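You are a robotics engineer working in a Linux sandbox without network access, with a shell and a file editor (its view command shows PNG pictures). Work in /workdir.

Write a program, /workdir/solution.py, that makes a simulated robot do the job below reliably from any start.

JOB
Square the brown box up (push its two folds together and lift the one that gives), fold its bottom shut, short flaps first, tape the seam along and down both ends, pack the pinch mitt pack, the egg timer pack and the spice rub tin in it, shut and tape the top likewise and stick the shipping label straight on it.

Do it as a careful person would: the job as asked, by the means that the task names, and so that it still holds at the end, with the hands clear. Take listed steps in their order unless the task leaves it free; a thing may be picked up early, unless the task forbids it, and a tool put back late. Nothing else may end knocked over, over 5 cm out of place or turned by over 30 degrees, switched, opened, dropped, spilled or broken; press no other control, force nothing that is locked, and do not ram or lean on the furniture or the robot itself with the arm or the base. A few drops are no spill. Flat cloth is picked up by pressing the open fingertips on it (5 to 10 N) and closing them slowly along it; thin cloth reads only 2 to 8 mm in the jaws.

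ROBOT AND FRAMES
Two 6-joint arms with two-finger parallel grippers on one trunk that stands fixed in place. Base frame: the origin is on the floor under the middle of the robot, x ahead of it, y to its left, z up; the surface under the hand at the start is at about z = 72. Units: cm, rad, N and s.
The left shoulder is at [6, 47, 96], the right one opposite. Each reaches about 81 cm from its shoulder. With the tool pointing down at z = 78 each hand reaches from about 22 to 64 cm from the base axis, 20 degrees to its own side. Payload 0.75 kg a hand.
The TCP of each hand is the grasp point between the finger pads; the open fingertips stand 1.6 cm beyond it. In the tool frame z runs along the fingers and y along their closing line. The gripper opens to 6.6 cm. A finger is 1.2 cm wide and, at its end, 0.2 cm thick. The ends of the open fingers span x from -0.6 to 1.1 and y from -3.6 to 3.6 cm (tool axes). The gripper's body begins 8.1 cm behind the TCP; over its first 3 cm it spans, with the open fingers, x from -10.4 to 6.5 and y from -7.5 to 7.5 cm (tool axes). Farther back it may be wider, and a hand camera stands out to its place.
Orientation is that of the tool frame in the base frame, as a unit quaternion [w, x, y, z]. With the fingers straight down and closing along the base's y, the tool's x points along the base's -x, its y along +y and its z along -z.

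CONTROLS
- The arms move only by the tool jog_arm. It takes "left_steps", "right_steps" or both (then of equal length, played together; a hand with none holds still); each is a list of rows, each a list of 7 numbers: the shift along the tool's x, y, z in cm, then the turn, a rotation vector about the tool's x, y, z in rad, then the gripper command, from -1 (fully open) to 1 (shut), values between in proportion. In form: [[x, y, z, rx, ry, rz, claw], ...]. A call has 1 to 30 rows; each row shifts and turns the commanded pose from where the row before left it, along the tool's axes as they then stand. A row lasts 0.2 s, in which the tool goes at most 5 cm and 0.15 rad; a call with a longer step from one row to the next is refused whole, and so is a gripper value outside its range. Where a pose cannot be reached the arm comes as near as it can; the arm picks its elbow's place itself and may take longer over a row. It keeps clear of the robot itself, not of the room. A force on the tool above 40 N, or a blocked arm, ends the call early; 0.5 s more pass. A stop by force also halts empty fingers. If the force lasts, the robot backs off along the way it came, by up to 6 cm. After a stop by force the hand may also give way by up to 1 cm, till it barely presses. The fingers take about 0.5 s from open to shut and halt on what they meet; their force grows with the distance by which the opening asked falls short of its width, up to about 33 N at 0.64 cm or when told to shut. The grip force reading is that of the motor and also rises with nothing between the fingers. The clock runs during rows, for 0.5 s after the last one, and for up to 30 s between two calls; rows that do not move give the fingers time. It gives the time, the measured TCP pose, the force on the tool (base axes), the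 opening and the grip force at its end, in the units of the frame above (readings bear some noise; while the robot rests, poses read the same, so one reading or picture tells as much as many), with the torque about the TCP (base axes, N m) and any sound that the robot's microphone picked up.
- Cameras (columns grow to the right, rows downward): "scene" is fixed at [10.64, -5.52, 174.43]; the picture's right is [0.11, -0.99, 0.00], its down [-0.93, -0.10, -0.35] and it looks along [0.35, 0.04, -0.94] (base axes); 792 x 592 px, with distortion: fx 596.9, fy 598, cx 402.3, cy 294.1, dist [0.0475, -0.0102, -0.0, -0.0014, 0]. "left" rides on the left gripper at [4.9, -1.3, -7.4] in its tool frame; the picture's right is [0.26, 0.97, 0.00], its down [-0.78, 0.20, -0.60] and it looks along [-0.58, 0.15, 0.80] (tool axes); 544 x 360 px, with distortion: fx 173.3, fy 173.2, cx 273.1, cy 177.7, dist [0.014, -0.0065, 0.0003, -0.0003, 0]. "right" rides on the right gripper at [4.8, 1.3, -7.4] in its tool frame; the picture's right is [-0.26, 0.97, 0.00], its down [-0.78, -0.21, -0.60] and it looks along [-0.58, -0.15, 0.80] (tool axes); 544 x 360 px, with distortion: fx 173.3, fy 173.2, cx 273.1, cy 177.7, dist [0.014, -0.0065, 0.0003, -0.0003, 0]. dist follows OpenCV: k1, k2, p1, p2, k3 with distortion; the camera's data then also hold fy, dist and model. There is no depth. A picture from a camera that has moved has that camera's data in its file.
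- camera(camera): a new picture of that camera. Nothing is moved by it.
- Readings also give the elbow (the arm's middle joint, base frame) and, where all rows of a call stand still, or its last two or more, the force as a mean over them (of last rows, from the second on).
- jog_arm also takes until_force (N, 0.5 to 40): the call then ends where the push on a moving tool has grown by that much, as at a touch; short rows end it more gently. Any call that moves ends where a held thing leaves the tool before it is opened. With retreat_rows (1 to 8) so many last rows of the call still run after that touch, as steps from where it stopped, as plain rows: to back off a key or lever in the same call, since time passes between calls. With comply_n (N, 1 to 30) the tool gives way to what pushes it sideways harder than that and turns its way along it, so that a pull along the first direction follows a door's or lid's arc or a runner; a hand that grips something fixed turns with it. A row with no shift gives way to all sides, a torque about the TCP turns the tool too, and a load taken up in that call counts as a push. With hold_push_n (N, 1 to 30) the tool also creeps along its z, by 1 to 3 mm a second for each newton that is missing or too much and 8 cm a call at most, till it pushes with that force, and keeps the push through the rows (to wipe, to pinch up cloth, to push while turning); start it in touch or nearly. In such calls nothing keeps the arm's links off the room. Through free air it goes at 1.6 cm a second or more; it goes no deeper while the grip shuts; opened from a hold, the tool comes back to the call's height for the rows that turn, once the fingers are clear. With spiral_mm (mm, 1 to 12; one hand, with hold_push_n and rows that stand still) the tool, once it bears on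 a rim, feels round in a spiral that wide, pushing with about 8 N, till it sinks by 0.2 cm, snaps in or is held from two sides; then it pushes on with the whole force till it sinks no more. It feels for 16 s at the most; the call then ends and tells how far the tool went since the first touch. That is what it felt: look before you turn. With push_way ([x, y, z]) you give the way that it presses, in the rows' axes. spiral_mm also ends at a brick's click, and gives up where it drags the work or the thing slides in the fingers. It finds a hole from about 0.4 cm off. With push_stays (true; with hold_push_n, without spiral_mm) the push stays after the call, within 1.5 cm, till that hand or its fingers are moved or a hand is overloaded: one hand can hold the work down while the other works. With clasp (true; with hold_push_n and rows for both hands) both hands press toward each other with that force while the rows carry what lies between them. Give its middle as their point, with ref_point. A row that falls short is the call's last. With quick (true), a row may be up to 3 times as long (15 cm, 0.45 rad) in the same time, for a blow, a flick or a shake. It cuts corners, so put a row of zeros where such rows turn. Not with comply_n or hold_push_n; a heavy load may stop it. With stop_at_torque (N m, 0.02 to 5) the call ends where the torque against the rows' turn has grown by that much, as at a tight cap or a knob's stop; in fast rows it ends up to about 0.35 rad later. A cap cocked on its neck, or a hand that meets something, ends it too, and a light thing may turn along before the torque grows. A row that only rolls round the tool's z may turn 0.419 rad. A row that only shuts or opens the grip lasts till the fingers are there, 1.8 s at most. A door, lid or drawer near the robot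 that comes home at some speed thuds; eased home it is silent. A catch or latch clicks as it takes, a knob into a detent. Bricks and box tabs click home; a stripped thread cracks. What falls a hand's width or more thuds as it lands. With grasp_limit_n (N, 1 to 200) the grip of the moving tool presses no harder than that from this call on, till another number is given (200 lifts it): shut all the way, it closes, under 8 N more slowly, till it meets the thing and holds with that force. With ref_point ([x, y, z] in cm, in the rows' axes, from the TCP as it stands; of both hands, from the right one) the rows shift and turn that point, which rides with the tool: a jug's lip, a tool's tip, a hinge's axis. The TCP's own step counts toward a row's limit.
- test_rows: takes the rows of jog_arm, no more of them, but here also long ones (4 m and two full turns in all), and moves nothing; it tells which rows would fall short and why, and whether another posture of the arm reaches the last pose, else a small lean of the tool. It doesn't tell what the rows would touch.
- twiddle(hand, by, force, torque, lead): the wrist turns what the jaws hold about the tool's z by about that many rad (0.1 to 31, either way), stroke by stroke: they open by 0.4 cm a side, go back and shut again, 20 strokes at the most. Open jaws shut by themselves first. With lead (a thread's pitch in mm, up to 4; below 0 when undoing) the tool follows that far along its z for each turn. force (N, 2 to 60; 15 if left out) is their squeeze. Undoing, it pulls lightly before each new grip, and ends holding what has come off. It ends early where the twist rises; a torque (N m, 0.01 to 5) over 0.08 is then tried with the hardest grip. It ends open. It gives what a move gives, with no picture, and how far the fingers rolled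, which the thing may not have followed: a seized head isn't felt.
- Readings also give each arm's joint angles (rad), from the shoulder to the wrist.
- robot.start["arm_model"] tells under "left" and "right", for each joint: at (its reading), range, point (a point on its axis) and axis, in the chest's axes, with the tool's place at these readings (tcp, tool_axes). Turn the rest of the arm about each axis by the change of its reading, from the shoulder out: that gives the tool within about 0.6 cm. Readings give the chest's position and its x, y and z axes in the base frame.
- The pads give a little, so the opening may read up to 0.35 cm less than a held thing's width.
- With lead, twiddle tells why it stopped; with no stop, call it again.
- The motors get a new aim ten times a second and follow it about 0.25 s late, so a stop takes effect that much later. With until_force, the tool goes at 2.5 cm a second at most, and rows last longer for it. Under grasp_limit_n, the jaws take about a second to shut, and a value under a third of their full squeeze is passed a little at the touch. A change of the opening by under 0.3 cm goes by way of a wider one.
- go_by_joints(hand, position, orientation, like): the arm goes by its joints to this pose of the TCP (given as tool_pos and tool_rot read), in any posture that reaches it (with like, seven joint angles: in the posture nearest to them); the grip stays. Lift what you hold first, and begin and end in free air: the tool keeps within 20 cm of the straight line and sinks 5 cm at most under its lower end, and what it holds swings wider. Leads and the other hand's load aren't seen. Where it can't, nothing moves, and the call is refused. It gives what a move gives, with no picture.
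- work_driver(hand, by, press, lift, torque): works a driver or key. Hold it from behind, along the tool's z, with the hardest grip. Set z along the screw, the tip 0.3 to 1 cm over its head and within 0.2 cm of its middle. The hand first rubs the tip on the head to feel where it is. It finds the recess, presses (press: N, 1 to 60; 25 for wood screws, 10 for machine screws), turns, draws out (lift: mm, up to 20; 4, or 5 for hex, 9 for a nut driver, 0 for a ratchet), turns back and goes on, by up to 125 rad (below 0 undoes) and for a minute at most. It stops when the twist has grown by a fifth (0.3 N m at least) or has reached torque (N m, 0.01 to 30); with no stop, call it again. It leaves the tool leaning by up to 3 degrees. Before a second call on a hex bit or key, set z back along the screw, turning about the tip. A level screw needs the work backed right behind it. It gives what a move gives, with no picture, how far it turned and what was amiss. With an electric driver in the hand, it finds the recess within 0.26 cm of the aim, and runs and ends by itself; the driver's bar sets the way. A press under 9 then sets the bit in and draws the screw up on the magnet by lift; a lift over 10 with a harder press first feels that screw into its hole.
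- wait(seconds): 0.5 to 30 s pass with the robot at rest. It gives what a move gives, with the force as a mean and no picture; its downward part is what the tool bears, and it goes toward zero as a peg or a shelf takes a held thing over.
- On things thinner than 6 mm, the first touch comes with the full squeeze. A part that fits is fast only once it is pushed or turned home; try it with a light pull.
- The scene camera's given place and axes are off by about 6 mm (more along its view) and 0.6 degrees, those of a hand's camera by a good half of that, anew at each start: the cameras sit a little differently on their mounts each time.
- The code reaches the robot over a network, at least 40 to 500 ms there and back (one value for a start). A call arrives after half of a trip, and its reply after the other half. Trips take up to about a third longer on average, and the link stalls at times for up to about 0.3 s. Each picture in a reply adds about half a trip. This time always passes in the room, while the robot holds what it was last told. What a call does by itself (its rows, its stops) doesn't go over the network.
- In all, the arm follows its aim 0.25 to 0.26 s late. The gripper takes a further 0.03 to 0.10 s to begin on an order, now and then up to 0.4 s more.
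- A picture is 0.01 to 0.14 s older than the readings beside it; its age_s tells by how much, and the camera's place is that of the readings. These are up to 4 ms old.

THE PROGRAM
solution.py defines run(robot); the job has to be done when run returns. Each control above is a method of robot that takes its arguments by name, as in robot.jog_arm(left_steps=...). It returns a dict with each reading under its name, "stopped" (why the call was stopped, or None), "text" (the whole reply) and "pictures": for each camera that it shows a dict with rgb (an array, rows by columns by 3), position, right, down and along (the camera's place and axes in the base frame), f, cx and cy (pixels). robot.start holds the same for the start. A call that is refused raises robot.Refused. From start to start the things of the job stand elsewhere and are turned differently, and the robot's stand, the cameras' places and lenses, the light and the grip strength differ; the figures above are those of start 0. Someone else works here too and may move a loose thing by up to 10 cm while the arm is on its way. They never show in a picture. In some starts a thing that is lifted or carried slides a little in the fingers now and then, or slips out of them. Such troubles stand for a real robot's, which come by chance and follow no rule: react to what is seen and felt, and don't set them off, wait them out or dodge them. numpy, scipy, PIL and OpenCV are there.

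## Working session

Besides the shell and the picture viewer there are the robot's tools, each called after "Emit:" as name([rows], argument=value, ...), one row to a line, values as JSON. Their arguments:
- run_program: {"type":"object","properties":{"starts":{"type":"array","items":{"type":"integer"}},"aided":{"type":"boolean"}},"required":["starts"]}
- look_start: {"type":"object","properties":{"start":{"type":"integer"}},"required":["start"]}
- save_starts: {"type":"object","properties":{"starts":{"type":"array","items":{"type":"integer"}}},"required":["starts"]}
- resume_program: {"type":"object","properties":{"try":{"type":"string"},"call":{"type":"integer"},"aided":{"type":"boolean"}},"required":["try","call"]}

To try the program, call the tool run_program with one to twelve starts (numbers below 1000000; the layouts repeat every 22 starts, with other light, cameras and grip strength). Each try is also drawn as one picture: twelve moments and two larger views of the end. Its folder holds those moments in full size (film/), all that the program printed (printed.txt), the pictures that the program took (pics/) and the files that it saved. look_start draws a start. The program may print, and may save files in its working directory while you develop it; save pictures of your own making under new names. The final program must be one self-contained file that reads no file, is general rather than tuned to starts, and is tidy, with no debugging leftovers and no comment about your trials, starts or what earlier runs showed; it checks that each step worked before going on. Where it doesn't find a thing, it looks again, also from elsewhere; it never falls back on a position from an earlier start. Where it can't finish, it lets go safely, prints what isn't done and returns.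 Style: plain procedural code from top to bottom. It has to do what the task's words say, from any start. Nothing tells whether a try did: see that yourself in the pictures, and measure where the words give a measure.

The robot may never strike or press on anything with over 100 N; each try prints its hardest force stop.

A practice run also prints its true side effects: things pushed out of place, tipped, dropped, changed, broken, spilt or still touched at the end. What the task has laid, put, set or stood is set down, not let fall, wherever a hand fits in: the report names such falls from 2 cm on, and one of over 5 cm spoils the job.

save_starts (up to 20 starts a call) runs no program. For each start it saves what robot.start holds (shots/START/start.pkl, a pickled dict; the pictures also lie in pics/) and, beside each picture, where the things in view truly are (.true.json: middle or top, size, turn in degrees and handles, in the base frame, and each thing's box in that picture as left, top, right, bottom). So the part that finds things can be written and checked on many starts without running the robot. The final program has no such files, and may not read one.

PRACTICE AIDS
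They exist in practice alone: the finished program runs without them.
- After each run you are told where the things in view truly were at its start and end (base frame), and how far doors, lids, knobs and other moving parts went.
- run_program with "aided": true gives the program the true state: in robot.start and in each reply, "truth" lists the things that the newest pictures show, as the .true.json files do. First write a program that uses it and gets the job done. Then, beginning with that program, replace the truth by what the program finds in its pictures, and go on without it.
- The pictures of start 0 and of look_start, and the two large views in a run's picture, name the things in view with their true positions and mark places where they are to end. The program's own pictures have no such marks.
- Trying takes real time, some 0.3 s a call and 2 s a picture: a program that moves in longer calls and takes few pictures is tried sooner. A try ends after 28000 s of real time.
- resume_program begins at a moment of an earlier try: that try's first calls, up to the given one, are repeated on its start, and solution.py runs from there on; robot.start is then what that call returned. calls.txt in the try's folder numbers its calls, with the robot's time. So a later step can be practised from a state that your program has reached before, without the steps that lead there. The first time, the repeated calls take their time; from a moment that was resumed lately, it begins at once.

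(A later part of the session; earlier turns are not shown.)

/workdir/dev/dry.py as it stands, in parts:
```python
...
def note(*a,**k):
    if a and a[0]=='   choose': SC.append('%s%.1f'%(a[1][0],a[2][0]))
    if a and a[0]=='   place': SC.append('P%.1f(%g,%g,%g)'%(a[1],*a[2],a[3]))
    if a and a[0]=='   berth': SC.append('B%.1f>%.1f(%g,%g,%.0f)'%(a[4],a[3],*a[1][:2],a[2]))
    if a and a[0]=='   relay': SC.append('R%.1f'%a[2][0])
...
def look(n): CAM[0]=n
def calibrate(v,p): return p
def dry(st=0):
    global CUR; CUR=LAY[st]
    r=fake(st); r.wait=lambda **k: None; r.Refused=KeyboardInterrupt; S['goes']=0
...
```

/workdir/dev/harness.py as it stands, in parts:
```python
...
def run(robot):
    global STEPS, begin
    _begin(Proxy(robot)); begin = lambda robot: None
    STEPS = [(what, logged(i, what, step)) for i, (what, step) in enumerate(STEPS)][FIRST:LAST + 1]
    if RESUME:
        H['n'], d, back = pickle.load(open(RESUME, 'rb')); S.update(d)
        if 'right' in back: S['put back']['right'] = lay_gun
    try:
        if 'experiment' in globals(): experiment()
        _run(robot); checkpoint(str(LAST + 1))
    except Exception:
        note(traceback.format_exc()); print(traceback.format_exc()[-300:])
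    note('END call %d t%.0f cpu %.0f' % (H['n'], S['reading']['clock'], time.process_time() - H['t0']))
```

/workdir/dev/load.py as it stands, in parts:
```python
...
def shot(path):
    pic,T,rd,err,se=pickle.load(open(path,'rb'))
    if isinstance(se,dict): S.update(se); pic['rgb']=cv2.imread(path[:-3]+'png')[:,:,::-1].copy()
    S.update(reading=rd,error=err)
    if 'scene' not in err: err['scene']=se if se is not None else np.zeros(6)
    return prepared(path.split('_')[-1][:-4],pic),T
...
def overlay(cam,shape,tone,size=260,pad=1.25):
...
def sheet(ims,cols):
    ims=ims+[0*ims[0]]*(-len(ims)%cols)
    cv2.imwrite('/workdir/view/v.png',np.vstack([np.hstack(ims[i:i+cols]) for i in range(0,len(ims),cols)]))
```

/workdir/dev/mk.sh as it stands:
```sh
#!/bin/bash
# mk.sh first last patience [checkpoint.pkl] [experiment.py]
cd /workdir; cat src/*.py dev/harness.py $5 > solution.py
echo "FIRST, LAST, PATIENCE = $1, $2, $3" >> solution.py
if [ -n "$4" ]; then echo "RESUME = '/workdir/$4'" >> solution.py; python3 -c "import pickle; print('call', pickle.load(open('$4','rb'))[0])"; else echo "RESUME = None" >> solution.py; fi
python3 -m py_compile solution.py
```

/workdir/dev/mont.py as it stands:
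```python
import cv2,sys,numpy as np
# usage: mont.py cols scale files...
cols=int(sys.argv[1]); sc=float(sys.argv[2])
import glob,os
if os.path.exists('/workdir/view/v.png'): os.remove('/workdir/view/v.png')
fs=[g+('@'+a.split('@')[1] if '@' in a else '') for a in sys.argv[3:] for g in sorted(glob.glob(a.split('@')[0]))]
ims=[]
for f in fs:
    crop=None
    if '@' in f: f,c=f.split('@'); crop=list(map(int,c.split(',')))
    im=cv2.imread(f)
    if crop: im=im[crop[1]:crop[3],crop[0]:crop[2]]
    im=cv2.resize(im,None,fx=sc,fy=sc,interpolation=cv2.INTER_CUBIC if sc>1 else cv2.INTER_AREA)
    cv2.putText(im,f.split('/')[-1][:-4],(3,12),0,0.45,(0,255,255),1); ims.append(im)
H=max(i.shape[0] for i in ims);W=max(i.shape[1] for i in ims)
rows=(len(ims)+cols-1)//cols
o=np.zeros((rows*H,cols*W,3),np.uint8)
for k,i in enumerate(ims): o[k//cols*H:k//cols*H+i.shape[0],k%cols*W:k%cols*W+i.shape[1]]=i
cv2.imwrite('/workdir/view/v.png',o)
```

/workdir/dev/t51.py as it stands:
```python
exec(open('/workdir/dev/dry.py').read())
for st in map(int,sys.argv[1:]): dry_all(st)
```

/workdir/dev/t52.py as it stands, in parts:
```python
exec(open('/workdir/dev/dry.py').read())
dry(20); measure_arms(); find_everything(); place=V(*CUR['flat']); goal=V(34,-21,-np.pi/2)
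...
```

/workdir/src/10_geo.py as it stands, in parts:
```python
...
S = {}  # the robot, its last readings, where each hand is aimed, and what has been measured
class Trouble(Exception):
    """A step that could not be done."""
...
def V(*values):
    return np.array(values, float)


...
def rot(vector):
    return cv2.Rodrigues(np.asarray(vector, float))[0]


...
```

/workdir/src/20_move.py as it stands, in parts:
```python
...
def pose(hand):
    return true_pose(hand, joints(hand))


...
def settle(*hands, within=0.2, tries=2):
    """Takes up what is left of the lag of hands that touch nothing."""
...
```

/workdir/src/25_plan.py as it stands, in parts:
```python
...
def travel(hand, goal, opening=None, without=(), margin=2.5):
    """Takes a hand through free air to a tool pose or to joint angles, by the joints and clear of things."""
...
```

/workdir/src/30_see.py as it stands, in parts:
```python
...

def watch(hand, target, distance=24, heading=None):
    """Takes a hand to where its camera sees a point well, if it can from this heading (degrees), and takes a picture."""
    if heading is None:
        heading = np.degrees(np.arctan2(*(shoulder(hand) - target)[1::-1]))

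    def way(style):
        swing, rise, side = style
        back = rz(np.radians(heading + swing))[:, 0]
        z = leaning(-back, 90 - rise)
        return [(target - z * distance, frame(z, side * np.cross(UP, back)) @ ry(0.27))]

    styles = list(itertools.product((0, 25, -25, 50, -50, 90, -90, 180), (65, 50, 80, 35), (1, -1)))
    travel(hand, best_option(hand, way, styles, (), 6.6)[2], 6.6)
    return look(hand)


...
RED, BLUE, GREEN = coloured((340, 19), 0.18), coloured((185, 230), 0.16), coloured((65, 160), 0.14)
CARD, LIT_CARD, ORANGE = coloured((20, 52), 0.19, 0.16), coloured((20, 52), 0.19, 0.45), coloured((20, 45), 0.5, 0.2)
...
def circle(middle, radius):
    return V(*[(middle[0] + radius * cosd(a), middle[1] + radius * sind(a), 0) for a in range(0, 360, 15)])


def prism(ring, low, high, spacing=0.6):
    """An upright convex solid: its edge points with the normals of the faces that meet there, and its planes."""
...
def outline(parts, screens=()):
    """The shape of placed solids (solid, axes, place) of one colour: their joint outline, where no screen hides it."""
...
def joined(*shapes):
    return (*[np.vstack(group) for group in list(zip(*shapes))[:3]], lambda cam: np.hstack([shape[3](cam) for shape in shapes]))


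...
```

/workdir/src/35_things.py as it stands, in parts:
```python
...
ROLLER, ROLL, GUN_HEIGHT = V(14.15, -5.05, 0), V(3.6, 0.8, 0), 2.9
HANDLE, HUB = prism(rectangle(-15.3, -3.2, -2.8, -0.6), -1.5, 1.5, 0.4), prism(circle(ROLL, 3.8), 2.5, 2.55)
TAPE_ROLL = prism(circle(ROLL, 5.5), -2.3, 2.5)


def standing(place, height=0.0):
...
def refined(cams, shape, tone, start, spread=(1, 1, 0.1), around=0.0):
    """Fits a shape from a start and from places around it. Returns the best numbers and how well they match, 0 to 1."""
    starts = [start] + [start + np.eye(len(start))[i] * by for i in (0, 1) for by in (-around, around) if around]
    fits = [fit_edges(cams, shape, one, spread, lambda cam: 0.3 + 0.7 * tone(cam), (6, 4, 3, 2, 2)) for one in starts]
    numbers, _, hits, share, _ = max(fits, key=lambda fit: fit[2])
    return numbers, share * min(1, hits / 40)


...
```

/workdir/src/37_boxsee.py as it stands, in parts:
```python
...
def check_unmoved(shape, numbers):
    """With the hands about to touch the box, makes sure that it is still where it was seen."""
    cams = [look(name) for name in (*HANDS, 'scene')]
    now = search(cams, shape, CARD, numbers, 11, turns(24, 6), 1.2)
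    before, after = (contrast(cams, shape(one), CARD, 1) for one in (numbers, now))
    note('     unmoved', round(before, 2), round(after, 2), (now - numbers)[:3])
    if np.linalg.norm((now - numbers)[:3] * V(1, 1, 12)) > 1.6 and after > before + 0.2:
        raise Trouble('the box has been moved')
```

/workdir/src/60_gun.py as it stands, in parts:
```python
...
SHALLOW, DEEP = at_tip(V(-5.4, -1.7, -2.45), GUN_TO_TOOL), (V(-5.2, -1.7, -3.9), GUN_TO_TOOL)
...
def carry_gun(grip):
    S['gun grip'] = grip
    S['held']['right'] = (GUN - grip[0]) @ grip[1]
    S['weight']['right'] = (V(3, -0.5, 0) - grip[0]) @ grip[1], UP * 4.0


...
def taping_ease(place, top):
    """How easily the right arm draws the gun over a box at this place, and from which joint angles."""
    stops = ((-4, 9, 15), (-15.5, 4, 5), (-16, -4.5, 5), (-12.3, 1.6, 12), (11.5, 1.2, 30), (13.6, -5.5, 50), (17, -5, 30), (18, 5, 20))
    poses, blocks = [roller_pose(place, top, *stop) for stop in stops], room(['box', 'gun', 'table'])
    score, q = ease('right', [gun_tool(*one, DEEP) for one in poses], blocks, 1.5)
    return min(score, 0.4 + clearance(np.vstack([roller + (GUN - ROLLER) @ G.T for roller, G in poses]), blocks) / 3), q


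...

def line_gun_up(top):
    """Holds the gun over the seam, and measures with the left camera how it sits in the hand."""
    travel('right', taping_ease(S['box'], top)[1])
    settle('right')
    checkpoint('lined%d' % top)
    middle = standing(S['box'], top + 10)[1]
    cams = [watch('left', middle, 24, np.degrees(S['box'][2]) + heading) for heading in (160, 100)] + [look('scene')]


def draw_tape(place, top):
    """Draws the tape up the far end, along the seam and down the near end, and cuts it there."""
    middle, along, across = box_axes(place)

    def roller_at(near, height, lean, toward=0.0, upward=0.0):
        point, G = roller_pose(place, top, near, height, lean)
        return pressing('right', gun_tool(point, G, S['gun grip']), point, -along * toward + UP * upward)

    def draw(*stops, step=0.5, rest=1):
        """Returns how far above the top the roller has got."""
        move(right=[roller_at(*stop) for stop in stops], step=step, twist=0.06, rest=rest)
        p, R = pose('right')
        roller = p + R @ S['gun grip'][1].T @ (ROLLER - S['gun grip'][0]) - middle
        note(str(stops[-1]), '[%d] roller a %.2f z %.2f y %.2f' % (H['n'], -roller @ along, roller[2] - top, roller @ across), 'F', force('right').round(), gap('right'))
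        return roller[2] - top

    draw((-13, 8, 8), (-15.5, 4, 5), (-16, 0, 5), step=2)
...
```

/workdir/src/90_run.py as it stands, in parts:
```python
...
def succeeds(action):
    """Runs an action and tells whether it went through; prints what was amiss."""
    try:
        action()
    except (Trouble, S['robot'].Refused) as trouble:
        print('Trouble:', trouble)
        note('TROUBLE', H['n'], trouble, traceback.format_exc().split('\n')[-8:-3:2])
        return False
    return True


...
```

Emit:
resume_program(try="078_start3", call=196, aided=true)

```text
start 3: the program ran to its end; ended at 708 s after 87 calls; force stops 1, the hardest at 40 N; side effects: none; picture: runs/079_start3/film.png
truly, at the start (base frame, cm): brown box middle [39.9, -10.8, 72.2], turned -73.0 degrees; pinch mitt pack middle [47.4, 15.0, 74.4], turned 37.0 degrees; brown box inside top [35.6, -12.2, 80.3], turned -73.0 degrees; egg timer pack middle [41.5, 21.8, 74.2], turned 41.0 degrees; spice rub tin middle [35.5, 28.8, 74.4], turned 41.0 degrees; shipping label middle [66.6, 18.4, 79.5], turned -83.0 degrees; brown box left bottom flap middle [30.3, -9.6, 72.8], turned to 0.0 degrees (shut 90.0, open 0.0); prize tray middle [41.5, 21.8, 72.4], turned 41.0 degrees; brown box left wall middle [38.7, -7.0, 72.8], turned to 2.0 degrees (shut 90.0, open 0.0); brown box front bottom flap middle [31.2, -13.6, 72.2], turned to 0.0 degrees (shut 90.0, open 0.0); brown box left top flap middle [47.0, -4.4, 72.8], turned to 0.0 degrees (shut 90.0, open 0.0); brown box front top flap middle [48.6, -8.1, 72.2], turned to 0.0 degrees (shut 90.0, open 0.0); brown box back bottom flap middle [35.9, -28.8, 73.1], turned to 0.0 degrees (shut 90.0, open 0.0); brown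 box back wall middle [44.7, -26.1, 73.1], turned to 178.0 degrees (shut 90.0, open 0.0); brown box back top flap middle [53.4, -23.4, 73.1], turned to 0.0 degrees (shut 90.0, open 0.0); brown box right bottom flap middle [37.5, -32.5, 72.5], turned to -0.0 degrees (shut 90.0, open 0.0)
truly, at the end (base frame, cm): brown box middle [34.8, -13.8, 72.2], turned -74.0 degrees; pinch mitt pack middle [47.4, 15.2, 74.4], turned 37.0 degrees; brown box inside top [30.5, -15.0, 80.3], turned -74.0 degrees; egg timer pack middle [41.5, 22.0, 74.2], turned 41.0 degrees; spice rub tin middle [35.5, 29.0, 74.4], turned 41.0 degrees; shipping label middle [66.6, 18.4, 79.5], turned -83.0 degrees; brown box back bottom flap middle [29.1, -27.0, 83.9], turned to 0.5 degrees (shut 90.0, open 0.0); brown box back wall middle [37.9, -24.6, 84.0], turned to 134.5 degrees (shut 90.0, open 0.0); brown box right bottom flap middle [31.2, -33.2, 78.0], turned to 1.2 degrees (shut 90.0, open 0.0); brown box right wall middle [39.6, -30.9, 77.9], turned to 45.5 degrees (shut 90.0, open 0.0); brown box back top flap middle [46.6, -22.1, 84.1], turned to -1.2 degrees (shut 90.0, open 0.0); brown box right top flap middle [48.0, -28.5, 77.9], turned to 0.0 degrees (shut 90.0, open 0.0); brown box left bottom flap middle [24.7, -9.9, 78.2], turned to 1.1 degrees (shut 90.0, open 0.0); prize tray middle [41.5, 22.1, 72.4], turned 41.0 degrees; brown box front bottom flap middle [26.0, -16.2, 72.3], turned to 1.1 degrees (shut 90.0, open 0.0); red tape gun middle [43.2, -49.3, 74.9], turned -8.0 degrees
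truly, parts that move: brown box left bottom flap turns from 90 (shut) to 0 (open) degrees: 0 at the start, 0 to 2.3 on the way, 1.1 at the end; brown box left wall turns from 90 (shut) to 0 (open) degrees: 2 at the start, 2 to 123.9 on the way, 45.5 at the end; brown box front bottom flap turns from 90 (shut) to 0 (open) degrees: 0 at the start, 0 to 1.2 on the way, 1.1 at the end; brown box left top flap turns from 90 (shut) to 0 (open) degrees: 0 at the start, -1 to 0 on the way, -0.3 at the end; brown box front top flap turns from 90 (shut) to 0 (open) degrees: 0 at the start, 0 to 5.3 on the way, 0.8 at the end; brown box back bottom flap turns from 90 (shut) to 0 (open) degrees: 0 at the start, -0.8 to 0.5 on the way, 0.5 at the end; brown box back wall turns from 90 (shut) to 0 (open) degrees: 178 at the start, 56.1 to 178 on the way, 134.5 at the end; brown box back top flap turns from 90 (shut) to 0 (open) degrees: 0 at the start, -1.2 to 0.1 on the way, -1.2 at the end
Trouble: the box is not to be seen as it should stand
.py", line 2146, in succeeds
    action()
    ~~~~~~^^
  File "solution.py", line 2260, in f
    if H.get('troubles', 0) + S['goes'] > PATIENCE: raise SystemError('out of patience')
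                                                    ^^^^^^^^^^^^^^^^^^^^^^^^^^^^^^^^^^^^
SystemError: out of patience
```

```bash
cd /workdir && dev/LS 1 170 'choose|unmoved'
```

```text
## runs/079_start3
=== 6 tape the bottom go 0 call 196 t478 cpu 0
 saw [198] gun [42.78 -48.76 -5.52] ERR [0.38 0.34 0.48] [0.97 0.98] 
 saw [201] gun [43.14 -48.75 -5.44] ERR [0.74 0.35 0.56] [0.96 0.98] 
gun [205] r tip [37.61 -49.8 72.5] lag [-0.02 -0.07 0.06] [-0. -0. -0.] F [9. -0. -3.] gap 2.16
# before handover [213] t516 bbf:-0 btf:0 bw:114 lbf:1 ltf:-0 lw:66 rbf:1 rtf:0 rw:66 | ([36.9, -11.9, 72.2], -63.0, 0)
both [217] l tip [35.18 -11.44 125.24] lag [0.42 0.16 -0.14] [0. 0. 0.] F [11. -13. 6.] gap 2.18
both [217] r tip [35.84 -7.25 118.87] lag [-0.07 0.3 0.04] [-0. -1. -0.] F [-3. -1. -6.] gap 2.16
deep [224] l tip [34.88 0.32 125.22] lag [0.14 -0.08 -0.16] [0. -0. -0.] F [11. -10. 4.] gap 4.97
deep [224] r tip [35.62 -4.37 118.05] lag [-0.27 0.13 -0.82] [-0. 1. 1.] F [-1. 0. -0.] gap 1.92
(-16, 0, 5) [234] roller a -16.07 z -0.02 y 0.34 F [1. 2. 1.] 1.45
(-16, -4.5, 5) [242] roller a -16.00 z -4.57 y 0.24 F [2. 3. 1.] 1.45
(-13.6, -4.5, 5, 6) [244] roller a -9.93 z -4.87 y 1.38 F [14. 5. -6.] 1.45
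(-13.6, -0.8, 5, 6, 2) [245] roller a -9.68 z -0.56 y 1.48 F [4. 0. -12.] 1.45
(-11.5, (1.3621271381988607), 15, 0.5) [246] roller a -11.15 z 1.12 y 0.14 F [21. 7. -6.] 1.45
(-2, 1.2, 15, 0.5, -11) [247] roller a -0.47 z -0.48 y -0.42 F [16. 6. -8.] 1.45
(11.5, 1.2, 30, 0.5, -7) [252] roller a 13.04 z -0.04 y -0.33 F [10. 7. -6.] 1.45
(13.6, -0.5, 50) [253] roller a 13.48 z -0.15 y 0.05 F [1. 1. 4.] 1.45
(13.6, -5.5, 50, -6, -1) [254] roller a 11.11 z -4.04 y -0.71 F [0. 1. 3.] 1.45
(13.6, -5.5, 34, -3) [255] roller a 11.88 z -4.77 y -0.48 F [-3. -0. -13.] 1.45
(18, 5, 20) [256] roller a 17.92 z 4.89 y -0.07 F [-1. 2. -11.] 1.45
# taped [258] t635 bbf:0 btf:-1 bw:134 fbf:1 ftf:1 lbf:1 ltf:-0 lw:46 rtf:0 | ([34.8, -13.8, 72.2], -74.0, 0)
taped [258] l tip [38.77 -0.05 97.18] lag [-0.23 -0.17 -0.1] [0. -0. 0.] F [10. -11. -3.] gap 2.98
taped [258] r tip [18.37 -9.72 115.02] lag [0.2 -0.12 0.03] [0. 0. 0.] F [-0. 2. -12.] gap 1.45
laid [261] r tip [37.51 -49.66 72.21] lag [0.24 0.09 -0.24] [1. 0. 0.] F [3. -0. 0.] gap 1.45
 saw [266] gun [43.71 -48.93 -8.15] ERR [0.51 0.37 -0.15] [0.96 0.98] 
 saw [271] box [35.92 -21.19 16.16] [1. 90. 83. 88. 87.] ERR [-0.43 -1.99 -89.36] [0.2 0.19] bbf:0 btf:-1 bw:134 ftf:1 lbf:1 ltf:-0 lw:46 rbf:1 rtf:0 rw:46
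 saw [277] box [34.76 -19. 15.96] [0. 90. 84. 91. 88.] ERR [-1.59 0.2 -89.56] [0.16 0.08] bbf:0 btf:-1 bw:134 fbf:1 ftf:1 lbf:1 ltf:-0 lw:46 rbf:1 rtf:0 rw:46
TROUBLE 277 the box is not to be seen as it should stand [' ~~~~^^', " find_box((box_numbers(S['box'], 90, 90), S['stance']), (S['box'], S['stance']))", ' File "solution.
=== 6 tape the bottom go 1 call 283 t708 cpu 5
SystemError: out of patience

END call 283 t708 cpu 5
```

```bash
cd /workdir; ls runs/079_start3/*.png | tr '\n' ' ' | sed 's|runs/079_start3/||g'; python3 dev/mont.py 2 1 runs/079_start3/0212_left.png runs/079_start3/022[5-9]_left.png runs/079_start3/023[0-9]_left.png
```

```text
0198_right.png 0201_right.png 0212_left.png 0213_scene.png 0229_left.png 0232_left.png 0233_scene.png 0236_left.png 0237_right.png 0238_scene.png 0258_scene.png 0266_right.png 0268_left.png 0270_right.png 0271_scene.png 0274_left.png 0276_right.png 0277_scene.png film.png 
```

View /workdir/view/v.png

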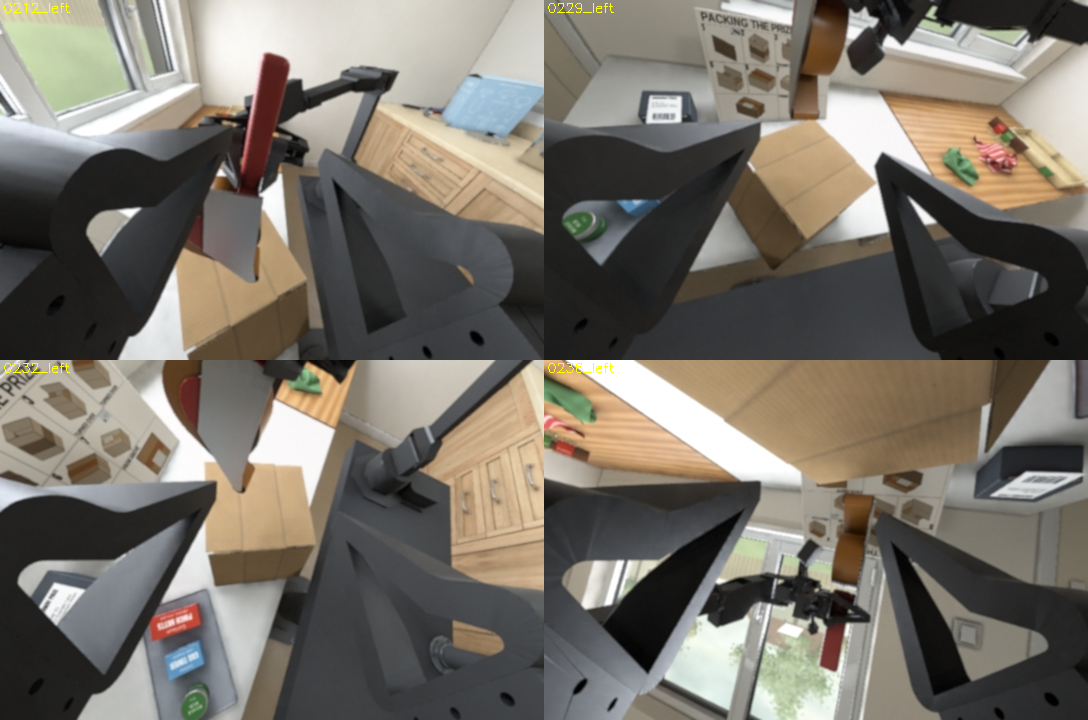

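```bash
cd /workdir && python3 - <<'E'
p='/workdir/src/35_things.py'; s=open(p).read()
s=s.replace("""TAPE_ROLL = prism(circle(ROLL, 5.5), -2.3, 2.5)
""","""TAPE_ROLL = prism(circle(ROLL, 5.5), -2.3, 2.5)
TAPE_END = prism(cv2.convexHull(np.float32(np.vstack([circle(ROLLER, 1.2)[::2], [(7, 4.9, 0)]]))[:, :2].copy())[:, 0] @ np.eye(2, 3), -2.3, 2.5, 0.4)
""")
open(p,'w').write(s)
E
cat > dev/t53.py <<'E'
exec(open('/workdir/dev/load.py').read())
ims=[]
for f in ['0212_left','0229_left','0232_left','0236_left','0233_scene','0238_scene']:
    c,T=shot('/workdir/runs/079_start3/'+f+'.pkl'); p,R=pose('right'); g=S['gun grip']; G=R@g[1].T; at=p-G@g[0]
    t=T.get('red tape gun'); print(f,t and (V(*t['centre'])-at)@G, t and (t['yaw'],t['tilt']))
    sh=joined(outline([(TAPE_ROLL,G,at),(TAPE_END,G,at)]),outline([(HANDLE,G,at)]))
    ims.append(overlay(c,sh,lambda c:np.maximum(ORANGE(c),RED(c)),420,1.15))
sheet(ims,3)
E
python3 dev/t53.py
```

```text
0212_left [-0.79 -0.01  0.47] (5.0, 91)
0229_left [ 0.02 -0.1   0.37] (5.0, 91)
0232_left [-0.02 -0.09  0.4 ] (5.0, 91)
0236_left [-0.02 -0.14  0.38] (9.0, 91)
0233_scene [-0.02 -0.09  0.4 ] (5.0, 91)
0238_scene [-0.02 -0.14  0.38] (9.0, 91)
```

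View /workdir/view/v.png

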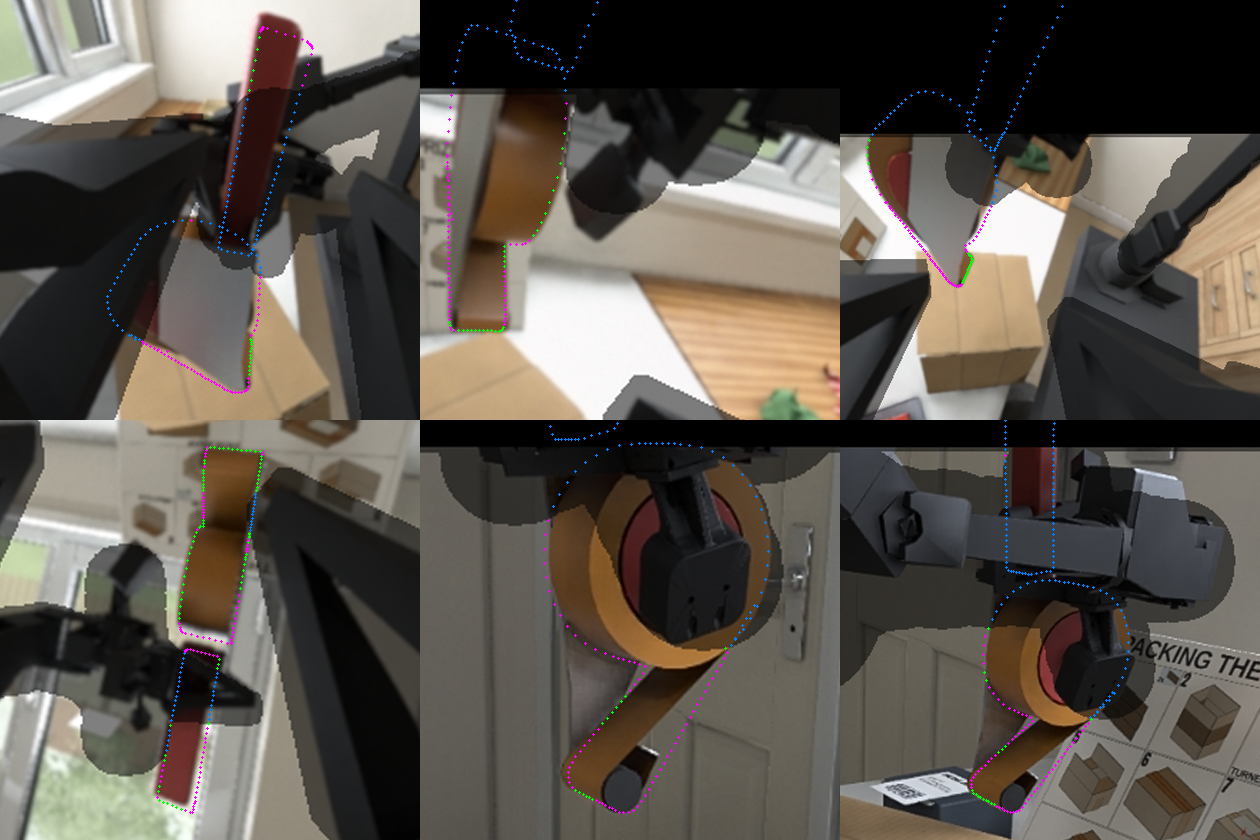

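```bash
cd /workdir && python3 - <<'E'
import re
p='/workdir/src/35_things.py'; s=open(p).read()
s=re.sub(r"TAPE_END = .*\n","TAPE_END = prism(np.vstack([circle(ROLLER, 1.25)[[14, 16, 18, 21, 0]], [(13.6, -3.6, 0), (7.3, 4.8, 0)]]), -2.3, 2.5, 0.4)\n",s)
open(p,'w').write(s)
p='/workdir/src/30_see.py'; s=open(p).read()
s=s.replace("def watch(hand, target, distance=24, heading=None):","def watch(hand, target, distance=24, heading=None, rises=(65, 50, 80, 35)):")
s=s.replace("180), (65, 50, 80, 35), (1, -1))","180), rises, (1, -1))")
open(p,'w').write(s)
p='/workdir/src/60_gun.py'; s=open(p).read()
a=s.index('def line_gun_up'); b=s.index('def draw_tape')
s=s[:a]+'''def line_gun_up(top):
    """Holds the gun over the seam, and measures with the left camera how it sits in the hand."""
    travel('right', taping_ease(S['box'], top)[1])
    settle('right')
    p, R = pose('right')

    def placed(slip):
        G = R @ DEEP[1].T @ rot(slip[3:])
        return G, p - G @ (DEEP[0] - slip[[0, 2, 1]])

    def shape(slip):
        stand = placed(slip)
        return joined(outline([(TAPE_ROLL, *stand), (TAPE_END, *stand)]), outline([(HANDLE, *stand)], [(TAPE_ROLL, *stand)]))

    G, middle = placed(np.zeros(6))
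    cams = [watch('left', middle + G @ V(6, -2, 0), 19, np.degrees(S['box'][2]) + heading, (15, 30, 0)) for heading in (175, 150)]
    slip, match = refined(cams, shape, lambda cam: np.maximum(ORANGE(cam), RED(cam)), np.zeros(6), (1, 1, 0.3, 0.02, 0.08, 0.02), 1.5)
    G, middle = placed(slip)
    note('   gun slip', slip[:3], np.degrees(slip[3:]), round(match, 2), 'ERR', 'red tape gun' in H['truth'] and (middle - H['truth']['red tape gun']['centre']) @ G)
    if match < 0.35:
        raise Trouble('the tape gun does not sit in the hand as it should')
    carry_gun(((p - middle) @ G, G.T @ R))


'''+s[b:]
open(p,'w').write(s)
p='/workdir/src/37_boxsee.py'; s=open(p).read()
s=s.replace("""    if np.linalg.norm((now - numbers)[:3] * V(1, 1, 12)) > 1.6 and after > before + 0.2:""","""    if before < 0.3 or np.linalg.norm((now - numbers)[:3] * V(1, 1, 12)) > 1.6 and after > before + 0.2:""")
open(p,'w').write(s)
p='/workdir/dev/harness.py'; s=open(p).read()
s=s.replace("        note(traceback.format_exc()); print(traceback.format_exc()[-300:])","        note(traceback.format_exc())")
open(p,'w').write(s)
p='/workdir/src/90_run.py'; s=open(p).read()
s=s.replace("traceback.format_exc().split('\\n')[-8:-3:2])","[(f.name, f.lineno) for f in traceback.extract_tb(sys.exc_info()[2])[2:]])")
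open(p,'w').write(s)
p='/workdir/dev/dry.py'; s=open(p).read()
s=s.replace("def calibrate(","def refined(c,sh,t,start,*a): return start,1\nH['truth']={}\ndef calibrate(")
open(p,'w').write(s)
E
python3 - <<'E'
exec(open('/workdir/dev/load.py').read())
r=np.vstack([circle(ROLLER, 1.25)[[14, 16, 18, 21, 0]], [(13.6, -3.6, 0), (7.3, 4.8, 0)]]); print(r[:,:2].tolist())
d=np.roll(r,-1,0)-r; print(np.cross(d,np.roll(d,-1,0))[:,2])
E
python3 dev/t53.py >/dev/null
```

```text
[[13.067468245269453, -5.675], [13.525, -6.132531754730548], [14.15, -6.3], [15.033883476483185, -5.933883476483184], [15.4, -5.05], [13.6, -3.6], [7.3, 4.8]]
[ 0.21  0.38  0.65  2.12 -5.99 17.55  2.15]
```

View /workdir/view/v.png

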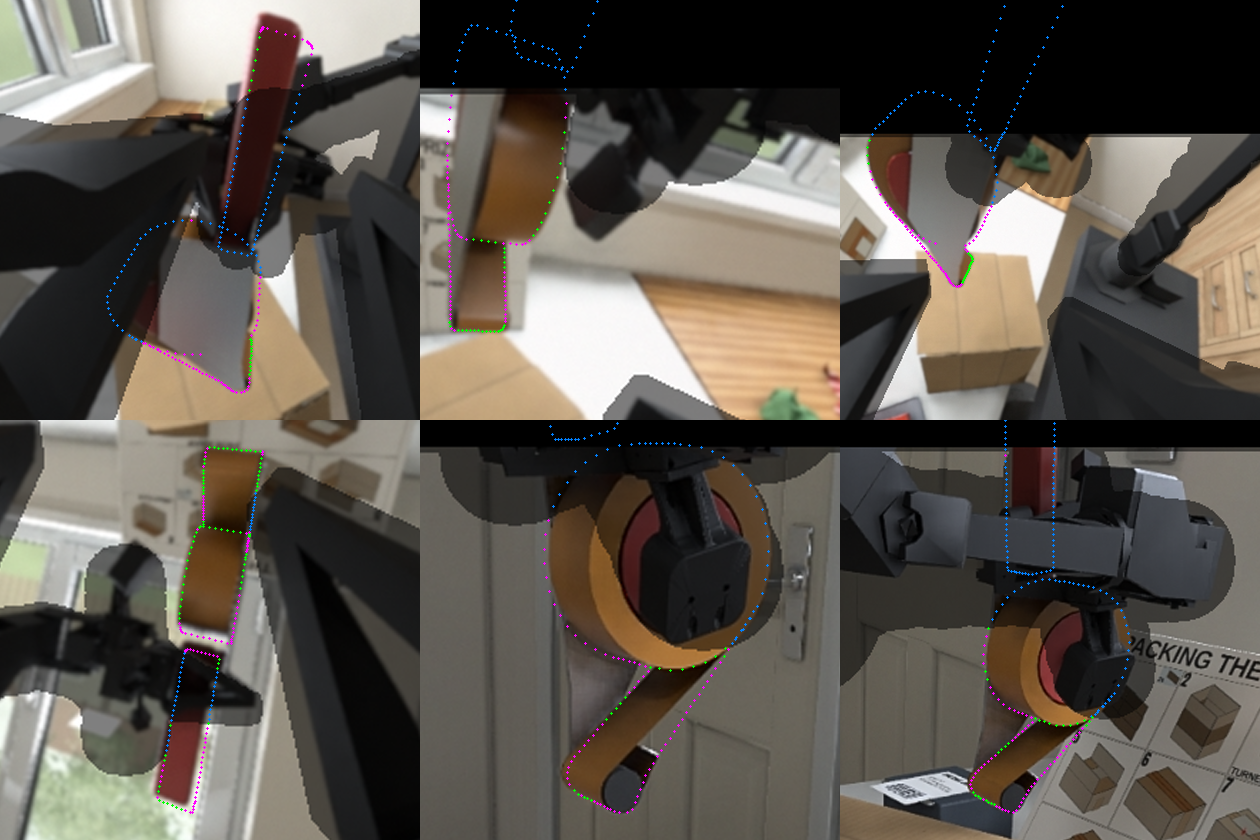

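```bash
cd /workdir && sed -i 's/\[\[14, 16, 18, 21, 0\]\], \[(13.6, -3.6, 0), (7.3, 4.8, 0)\]\]/[[14, 16, 18, 21, 0, 3]], [(7.3, 4.8, 0)]]/' src/35_things.py && python3 dev/t51.py 0 20 | cut -c1-300 && dev/mk.sh 0 17 1
```

```text
0 5s 2:B-0.0>1.0(40,-10,-96) | 3:P1.0(38,-11,-88) | 5:P1.0(39.5,-14,3) | 9:P1.2(38,-24,0) | 11:R0.5 | 12:R0.6 | 13:P1.0(38,-15,-88) | 14:P0.9(40.5,-14,3)
20 10s 2:B-0.8>0.7(34,-21,-90) l0.3 B-3.1>0.7(34,-21,-90) l0.5 | 3:P0.7(35,-20,-82) | 5:P1.0(39.5,-17,3) | 8:l0.2 | 9:P1.2(38,-32,0) | 10:R0.5 | 11:R0.3 | 13:P0.6(35,-20,-82) | 14:P0.8(40.5,-17,3)
```

Emit:
run_program(starts=[3,6], aided=true)

```text
start 3: the program ran to its end; ended at 1526 s after 638 calls; force stops 0; side effects: none; picture: runs/080_start3/film.png
truly, at the start (base frame, cm): brown box middle [39.9, -10.8, 72.2], turned -73.0 degrees; pinch mitt pack middle [47.4, 15.0, 74.4], turned 37.0 degrees; brown box inside top [35.6, -12.2, 80.3], turned -73.0 degrees; egg timer pack middle [41.5, 21.8, 74.2], turned 41.0 degrees; spice rub tin middle [35.5, 28.8, 74.4], turned 41.0 degrees; shipping label middle [66.6, 18.4, 79.5], turned -83.0 degrees; brown box left bottom flap middle [30.3, -9.6, 72.8], turned to 0.0 degrees (shut 90.0, open 0.0); prize tray middle [41.5, 21.8, 72.4], turned 41.0 degrees; brown box left wall middle [38.7, -7.0, 72.8], turned to 2.0 degrees (shut 90.0, open 0.0); brown box front bottom flap middle [31.2, -13.6, 72.2], turned to 0.0 degrees (shut 90.0, open 0.0); brown box left top flap middle [47.0, -4.4, 72.8], turned to 0.0 degrees (shut 90.0, open 0.0); brown box front top flap middle [48.6, -8.1, 72.2], turned to 0.0 degrees (shut 90.0, open 0.0); brown box back bottom flap middle [35.9, -28.8, 73.1], turned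 to 0.0 degrees (shut 90.0, open 0.0); brown box back wall middle [44.7, -26.1, 73.1], turned to 178.0 degrees (shut 90.0, open 0.0); brown box back top flap middle [53.4, -23.4, 73.1], turned to 0.0 degrees (shut 90.0, open 0.0); brown box right bottom flap middle [37.5, -32.5, 72.5], turned to -0.0 degrees (shut 90.0, open 0.0)
truly, at the end (base frame, cm): brown box middle [41.3, -22.9, 77.2], turned -179.0 degrees; pinch mitt pack middle [40.9, -14.8, 78.3], turned 90.0 degrees; shipping label middle [66.6, 18.4, 79.5], turned -83.0 degrees; brown box front top flap middle [41.2, -19.8, 84.9], turned to 50.8 degrees (shut 90.0, open 0.0); brown box right top flap middle [32.7, -14.8, 81.8], turned to 92.0 degrees (shut 90.0, open 0.0); brown box back top flap middle [40.3, -9.5, 85.2], turned to 45.2 degrees (shut 90.0, open 0.0); brown box right wall middle [28.6, -15.0, 77.2], turned to 87.6 degrees (shut 90.0, open 0.0); brown box left top flap middle [48.9, -14.7, 81.9], turned to 90.6 degrees (shut 90.0, open 0.0); red tape gun middle [42.0, -49.4, 74.9], turned -6.0 degrees; prize tray middle [41.5, 21.8, 72.4], turned 41.0 degrees; brown box front bottom flap middle [41.2, -18.9, 72.2], turned to 90.0 degrees (shut 90.0, open 0.0); brown box back wall middle [40.3, -6.6, 77.2], turned to 92.4 degrees (shut 90.0, open 0.0); brown box left wall middle [53.0, -14.4, 77.2], turned to 87.6 degrees (shut 90.0, open 0.0); brown box left bottom flap middle [48.9, -14.7, 72.5], turned to 89.7 degrees (shut 90.0, open 0.0)
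truly, parts that move: brown box left bottom flap turns from 90 (shut) to 0 (open) degrees: 0 at the start, 0 to 152.5 on the way, 89.7 at the end; brown box left wall turns from 90 (shut) to 0 (open) degrees: 2 at the start, 2 to 135 on the way, 87.6 at the end; brown box front bottom flap turns from 90 (shut) to 0 (open) degrees: 0 at the start, -1.3 to 90.4 on the way, 90 at the end; brown box left top flap turns from 90 (shut) to 0 (open) degrees: 0 at the start, 0 to 149.1 on the way, 90.6 at the end; brown box front top flap turns from 90 (shut) to 0 (open) degrees: 0 at the start, -3.4 to 86.4 on the way, 50.8 at the end; brown box back bottom flap turns from 90 (shut) to 0 (open) degrees: 0 at the start, 0 to 90.3 on the way, 90 at the end; brown box back wall turns from 90 (shut) to 0 (open) degrees: 178 at the start, 45 to 178 on the way, 92.4 at the end; brown box back top flap turns from 90 (shut) to 0 (open) degrees: 0 at the start, -2.1 to 77.6 on the way, 45.2 at the end
Trouble: the tape gun does not sit in the hand as it should
Trouble: the tape gun is not properly in the right hand

start 6: the program ran to its end; ended at 396 s after 164 calls; force stops 0; side effects: none; picture: runs/080_start6/film.png
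truly, at the start (base frame, cm): brown box middle [41.3, -8.5, 72.2], turned -90.0 degrees; pinch mitt pack middle [52.5, 29.0, 74.4], turned 77.0 degrees; brown box inside top [36.8, -8.5, 80.3], turned -90.0 degrees; egg timer pack middle [43.6, 30.5, 74.2], turned 81.0 degrees; spice rub tin middle [34.5, 32.0, 74.4], turned 81.0 degrees; shipping label middle [64.7, 21.0, 79.5], turned -90.0 degrees; brown box left bottom flap middle [32.6, -4.5, 72.8], turned to 0.0 degrees (shut 90.0, open 0.0); brown box front bottom flap middle [32.2, -8.5, 72.2], turned to 0.0 degrees (shut 90.0, open 0.0); brown box left wall middle [41.3, -4.5, 72.8], turned to 2.0 degrees (shut 90.0, open 0.0); prize tray middle [43.6, 30.5, 72.4], turned 81.0 degrees; brown box back bottom flap middle [32.2, -24.5, 73.1], turned to 0.0 degrees (shut 90.0, open 0.0); brown box left top flap middle [50.0, -4.5, 72.8], turned to 0.0 degrees (shut 90.0, open 0.0); brown box front top flap middle [50.4, -8.5, 72.2], turned to 0.0 degrees (shut 90.0, open 0.0); label feeder middle [67.3, 21.0, 75.7], turned -90.0 degrees; brown box back wall middle [41.3, -24.5, 73.1], turned to 178.0 degrees (shut 90.0, open 0.0); brown box back top flap middle [50.4, -24.5, 73.1], turned to 0.0 degrees (shut 90.0, open 0.0)
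truly, at the end (base frame, cm): brown box middle [33.1, -10.1, 85.1], turned -69.0 degrees; pinch mitt pack middle [52.5, 29.0, 74.4], turned 77.0 degrees; brown box inside top [40.8, -7.2, 89.6], turned -69.0 degrees; egg timer pack middle [43.6, 30.5, 74.2], turned 81.0 degrees; spice rub tin middle [34.5, 32.0, 74.4], turned 81.0 degrees; shipping label middle [64.7, 21.0, 79.5], turned -90.0 degrees; brown box right bottom flap middle [45.5, -21.8, 93.9], turned to 0.9 degrees (shut 90.0, open 0.0); brown box front bottom flap middle [33.2, -10.1, 94.3], turned to 1.1 degrees (shut 90.0, open 0.0); brown box right wall middle [45.6, -21.9, 85.1], turned to 66.2 degrees (shut 90.0, open 0.0); brown box back bottom flap middle [49.4, -10.8, 94.3], turned to 0.1 degrees (shut 90.0, open 0.0); brown box right top flap middle [45.5, -21.8, 76.4], turned to 0.2 degrees (shut 90.0, open 0.0); prize tray middle [43.6, 30.5, 72.4], turned 81.0 degrees; red tape gun middle [43.3, -45.0, 74.9], turned 0.0 degrees; brown box left bottom flap middle [37.0, 0.9, 93.9], turned to 0.2 degrees (shut 90.0, open 0.0); brown box back wall middle [49.4, -10.8, 85.1], turned to 113.8 degrees (shut 90.0, open 0.0); brown box front top flap middle [33.1, -10.1, 76.0], turned to 0.2 degrees (shut 90.0, open 0.0)
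truly, parts that move: brown box left bottom flap turns from 90 (shut) to 0 (open) degrees: 0 at the start, 0 to 0.2 on the way, 0.2 at the end; brown box front bottom flap turns from 90 (shut) to 0 (open) degrees: 0 at the start, 0 to 4.8 on the way, 1.1 at the end; brown box left wall turns from 90 (shut) to 0 (open) degrees: 2 at the start, 2 to 135 on the way, 66.2 at the end; brown box back bottom flap turns from 90 (shut) to 0 (open) degrees: 0 at the start, 0 to 0.1 on the way, 0.1 at the end; brown box left top flap turns from 90 (shut) to 0 (open) degrees: 0 at the start, 0 to 0.3 on the way, 0.2 at the end; brown box front top flap turns from 90 (shut) to 0 (open) degrees: 0 at the start, -0.1 to 0.2 on the way, 0.2 at the end; brown box back wall turns from 90 (shut) to 0 (open) degrees: 178 at the start, 45 to 178 on the way, 113.8 at the end; brown box back top flap turns from 90 (shut) to 0 (open) degrees: 0 at the start, 0 to 0.5 on the way, 0.5 at the end
Trouble: the box did not open
Trouble: the box is not to be seen as it should stand
```

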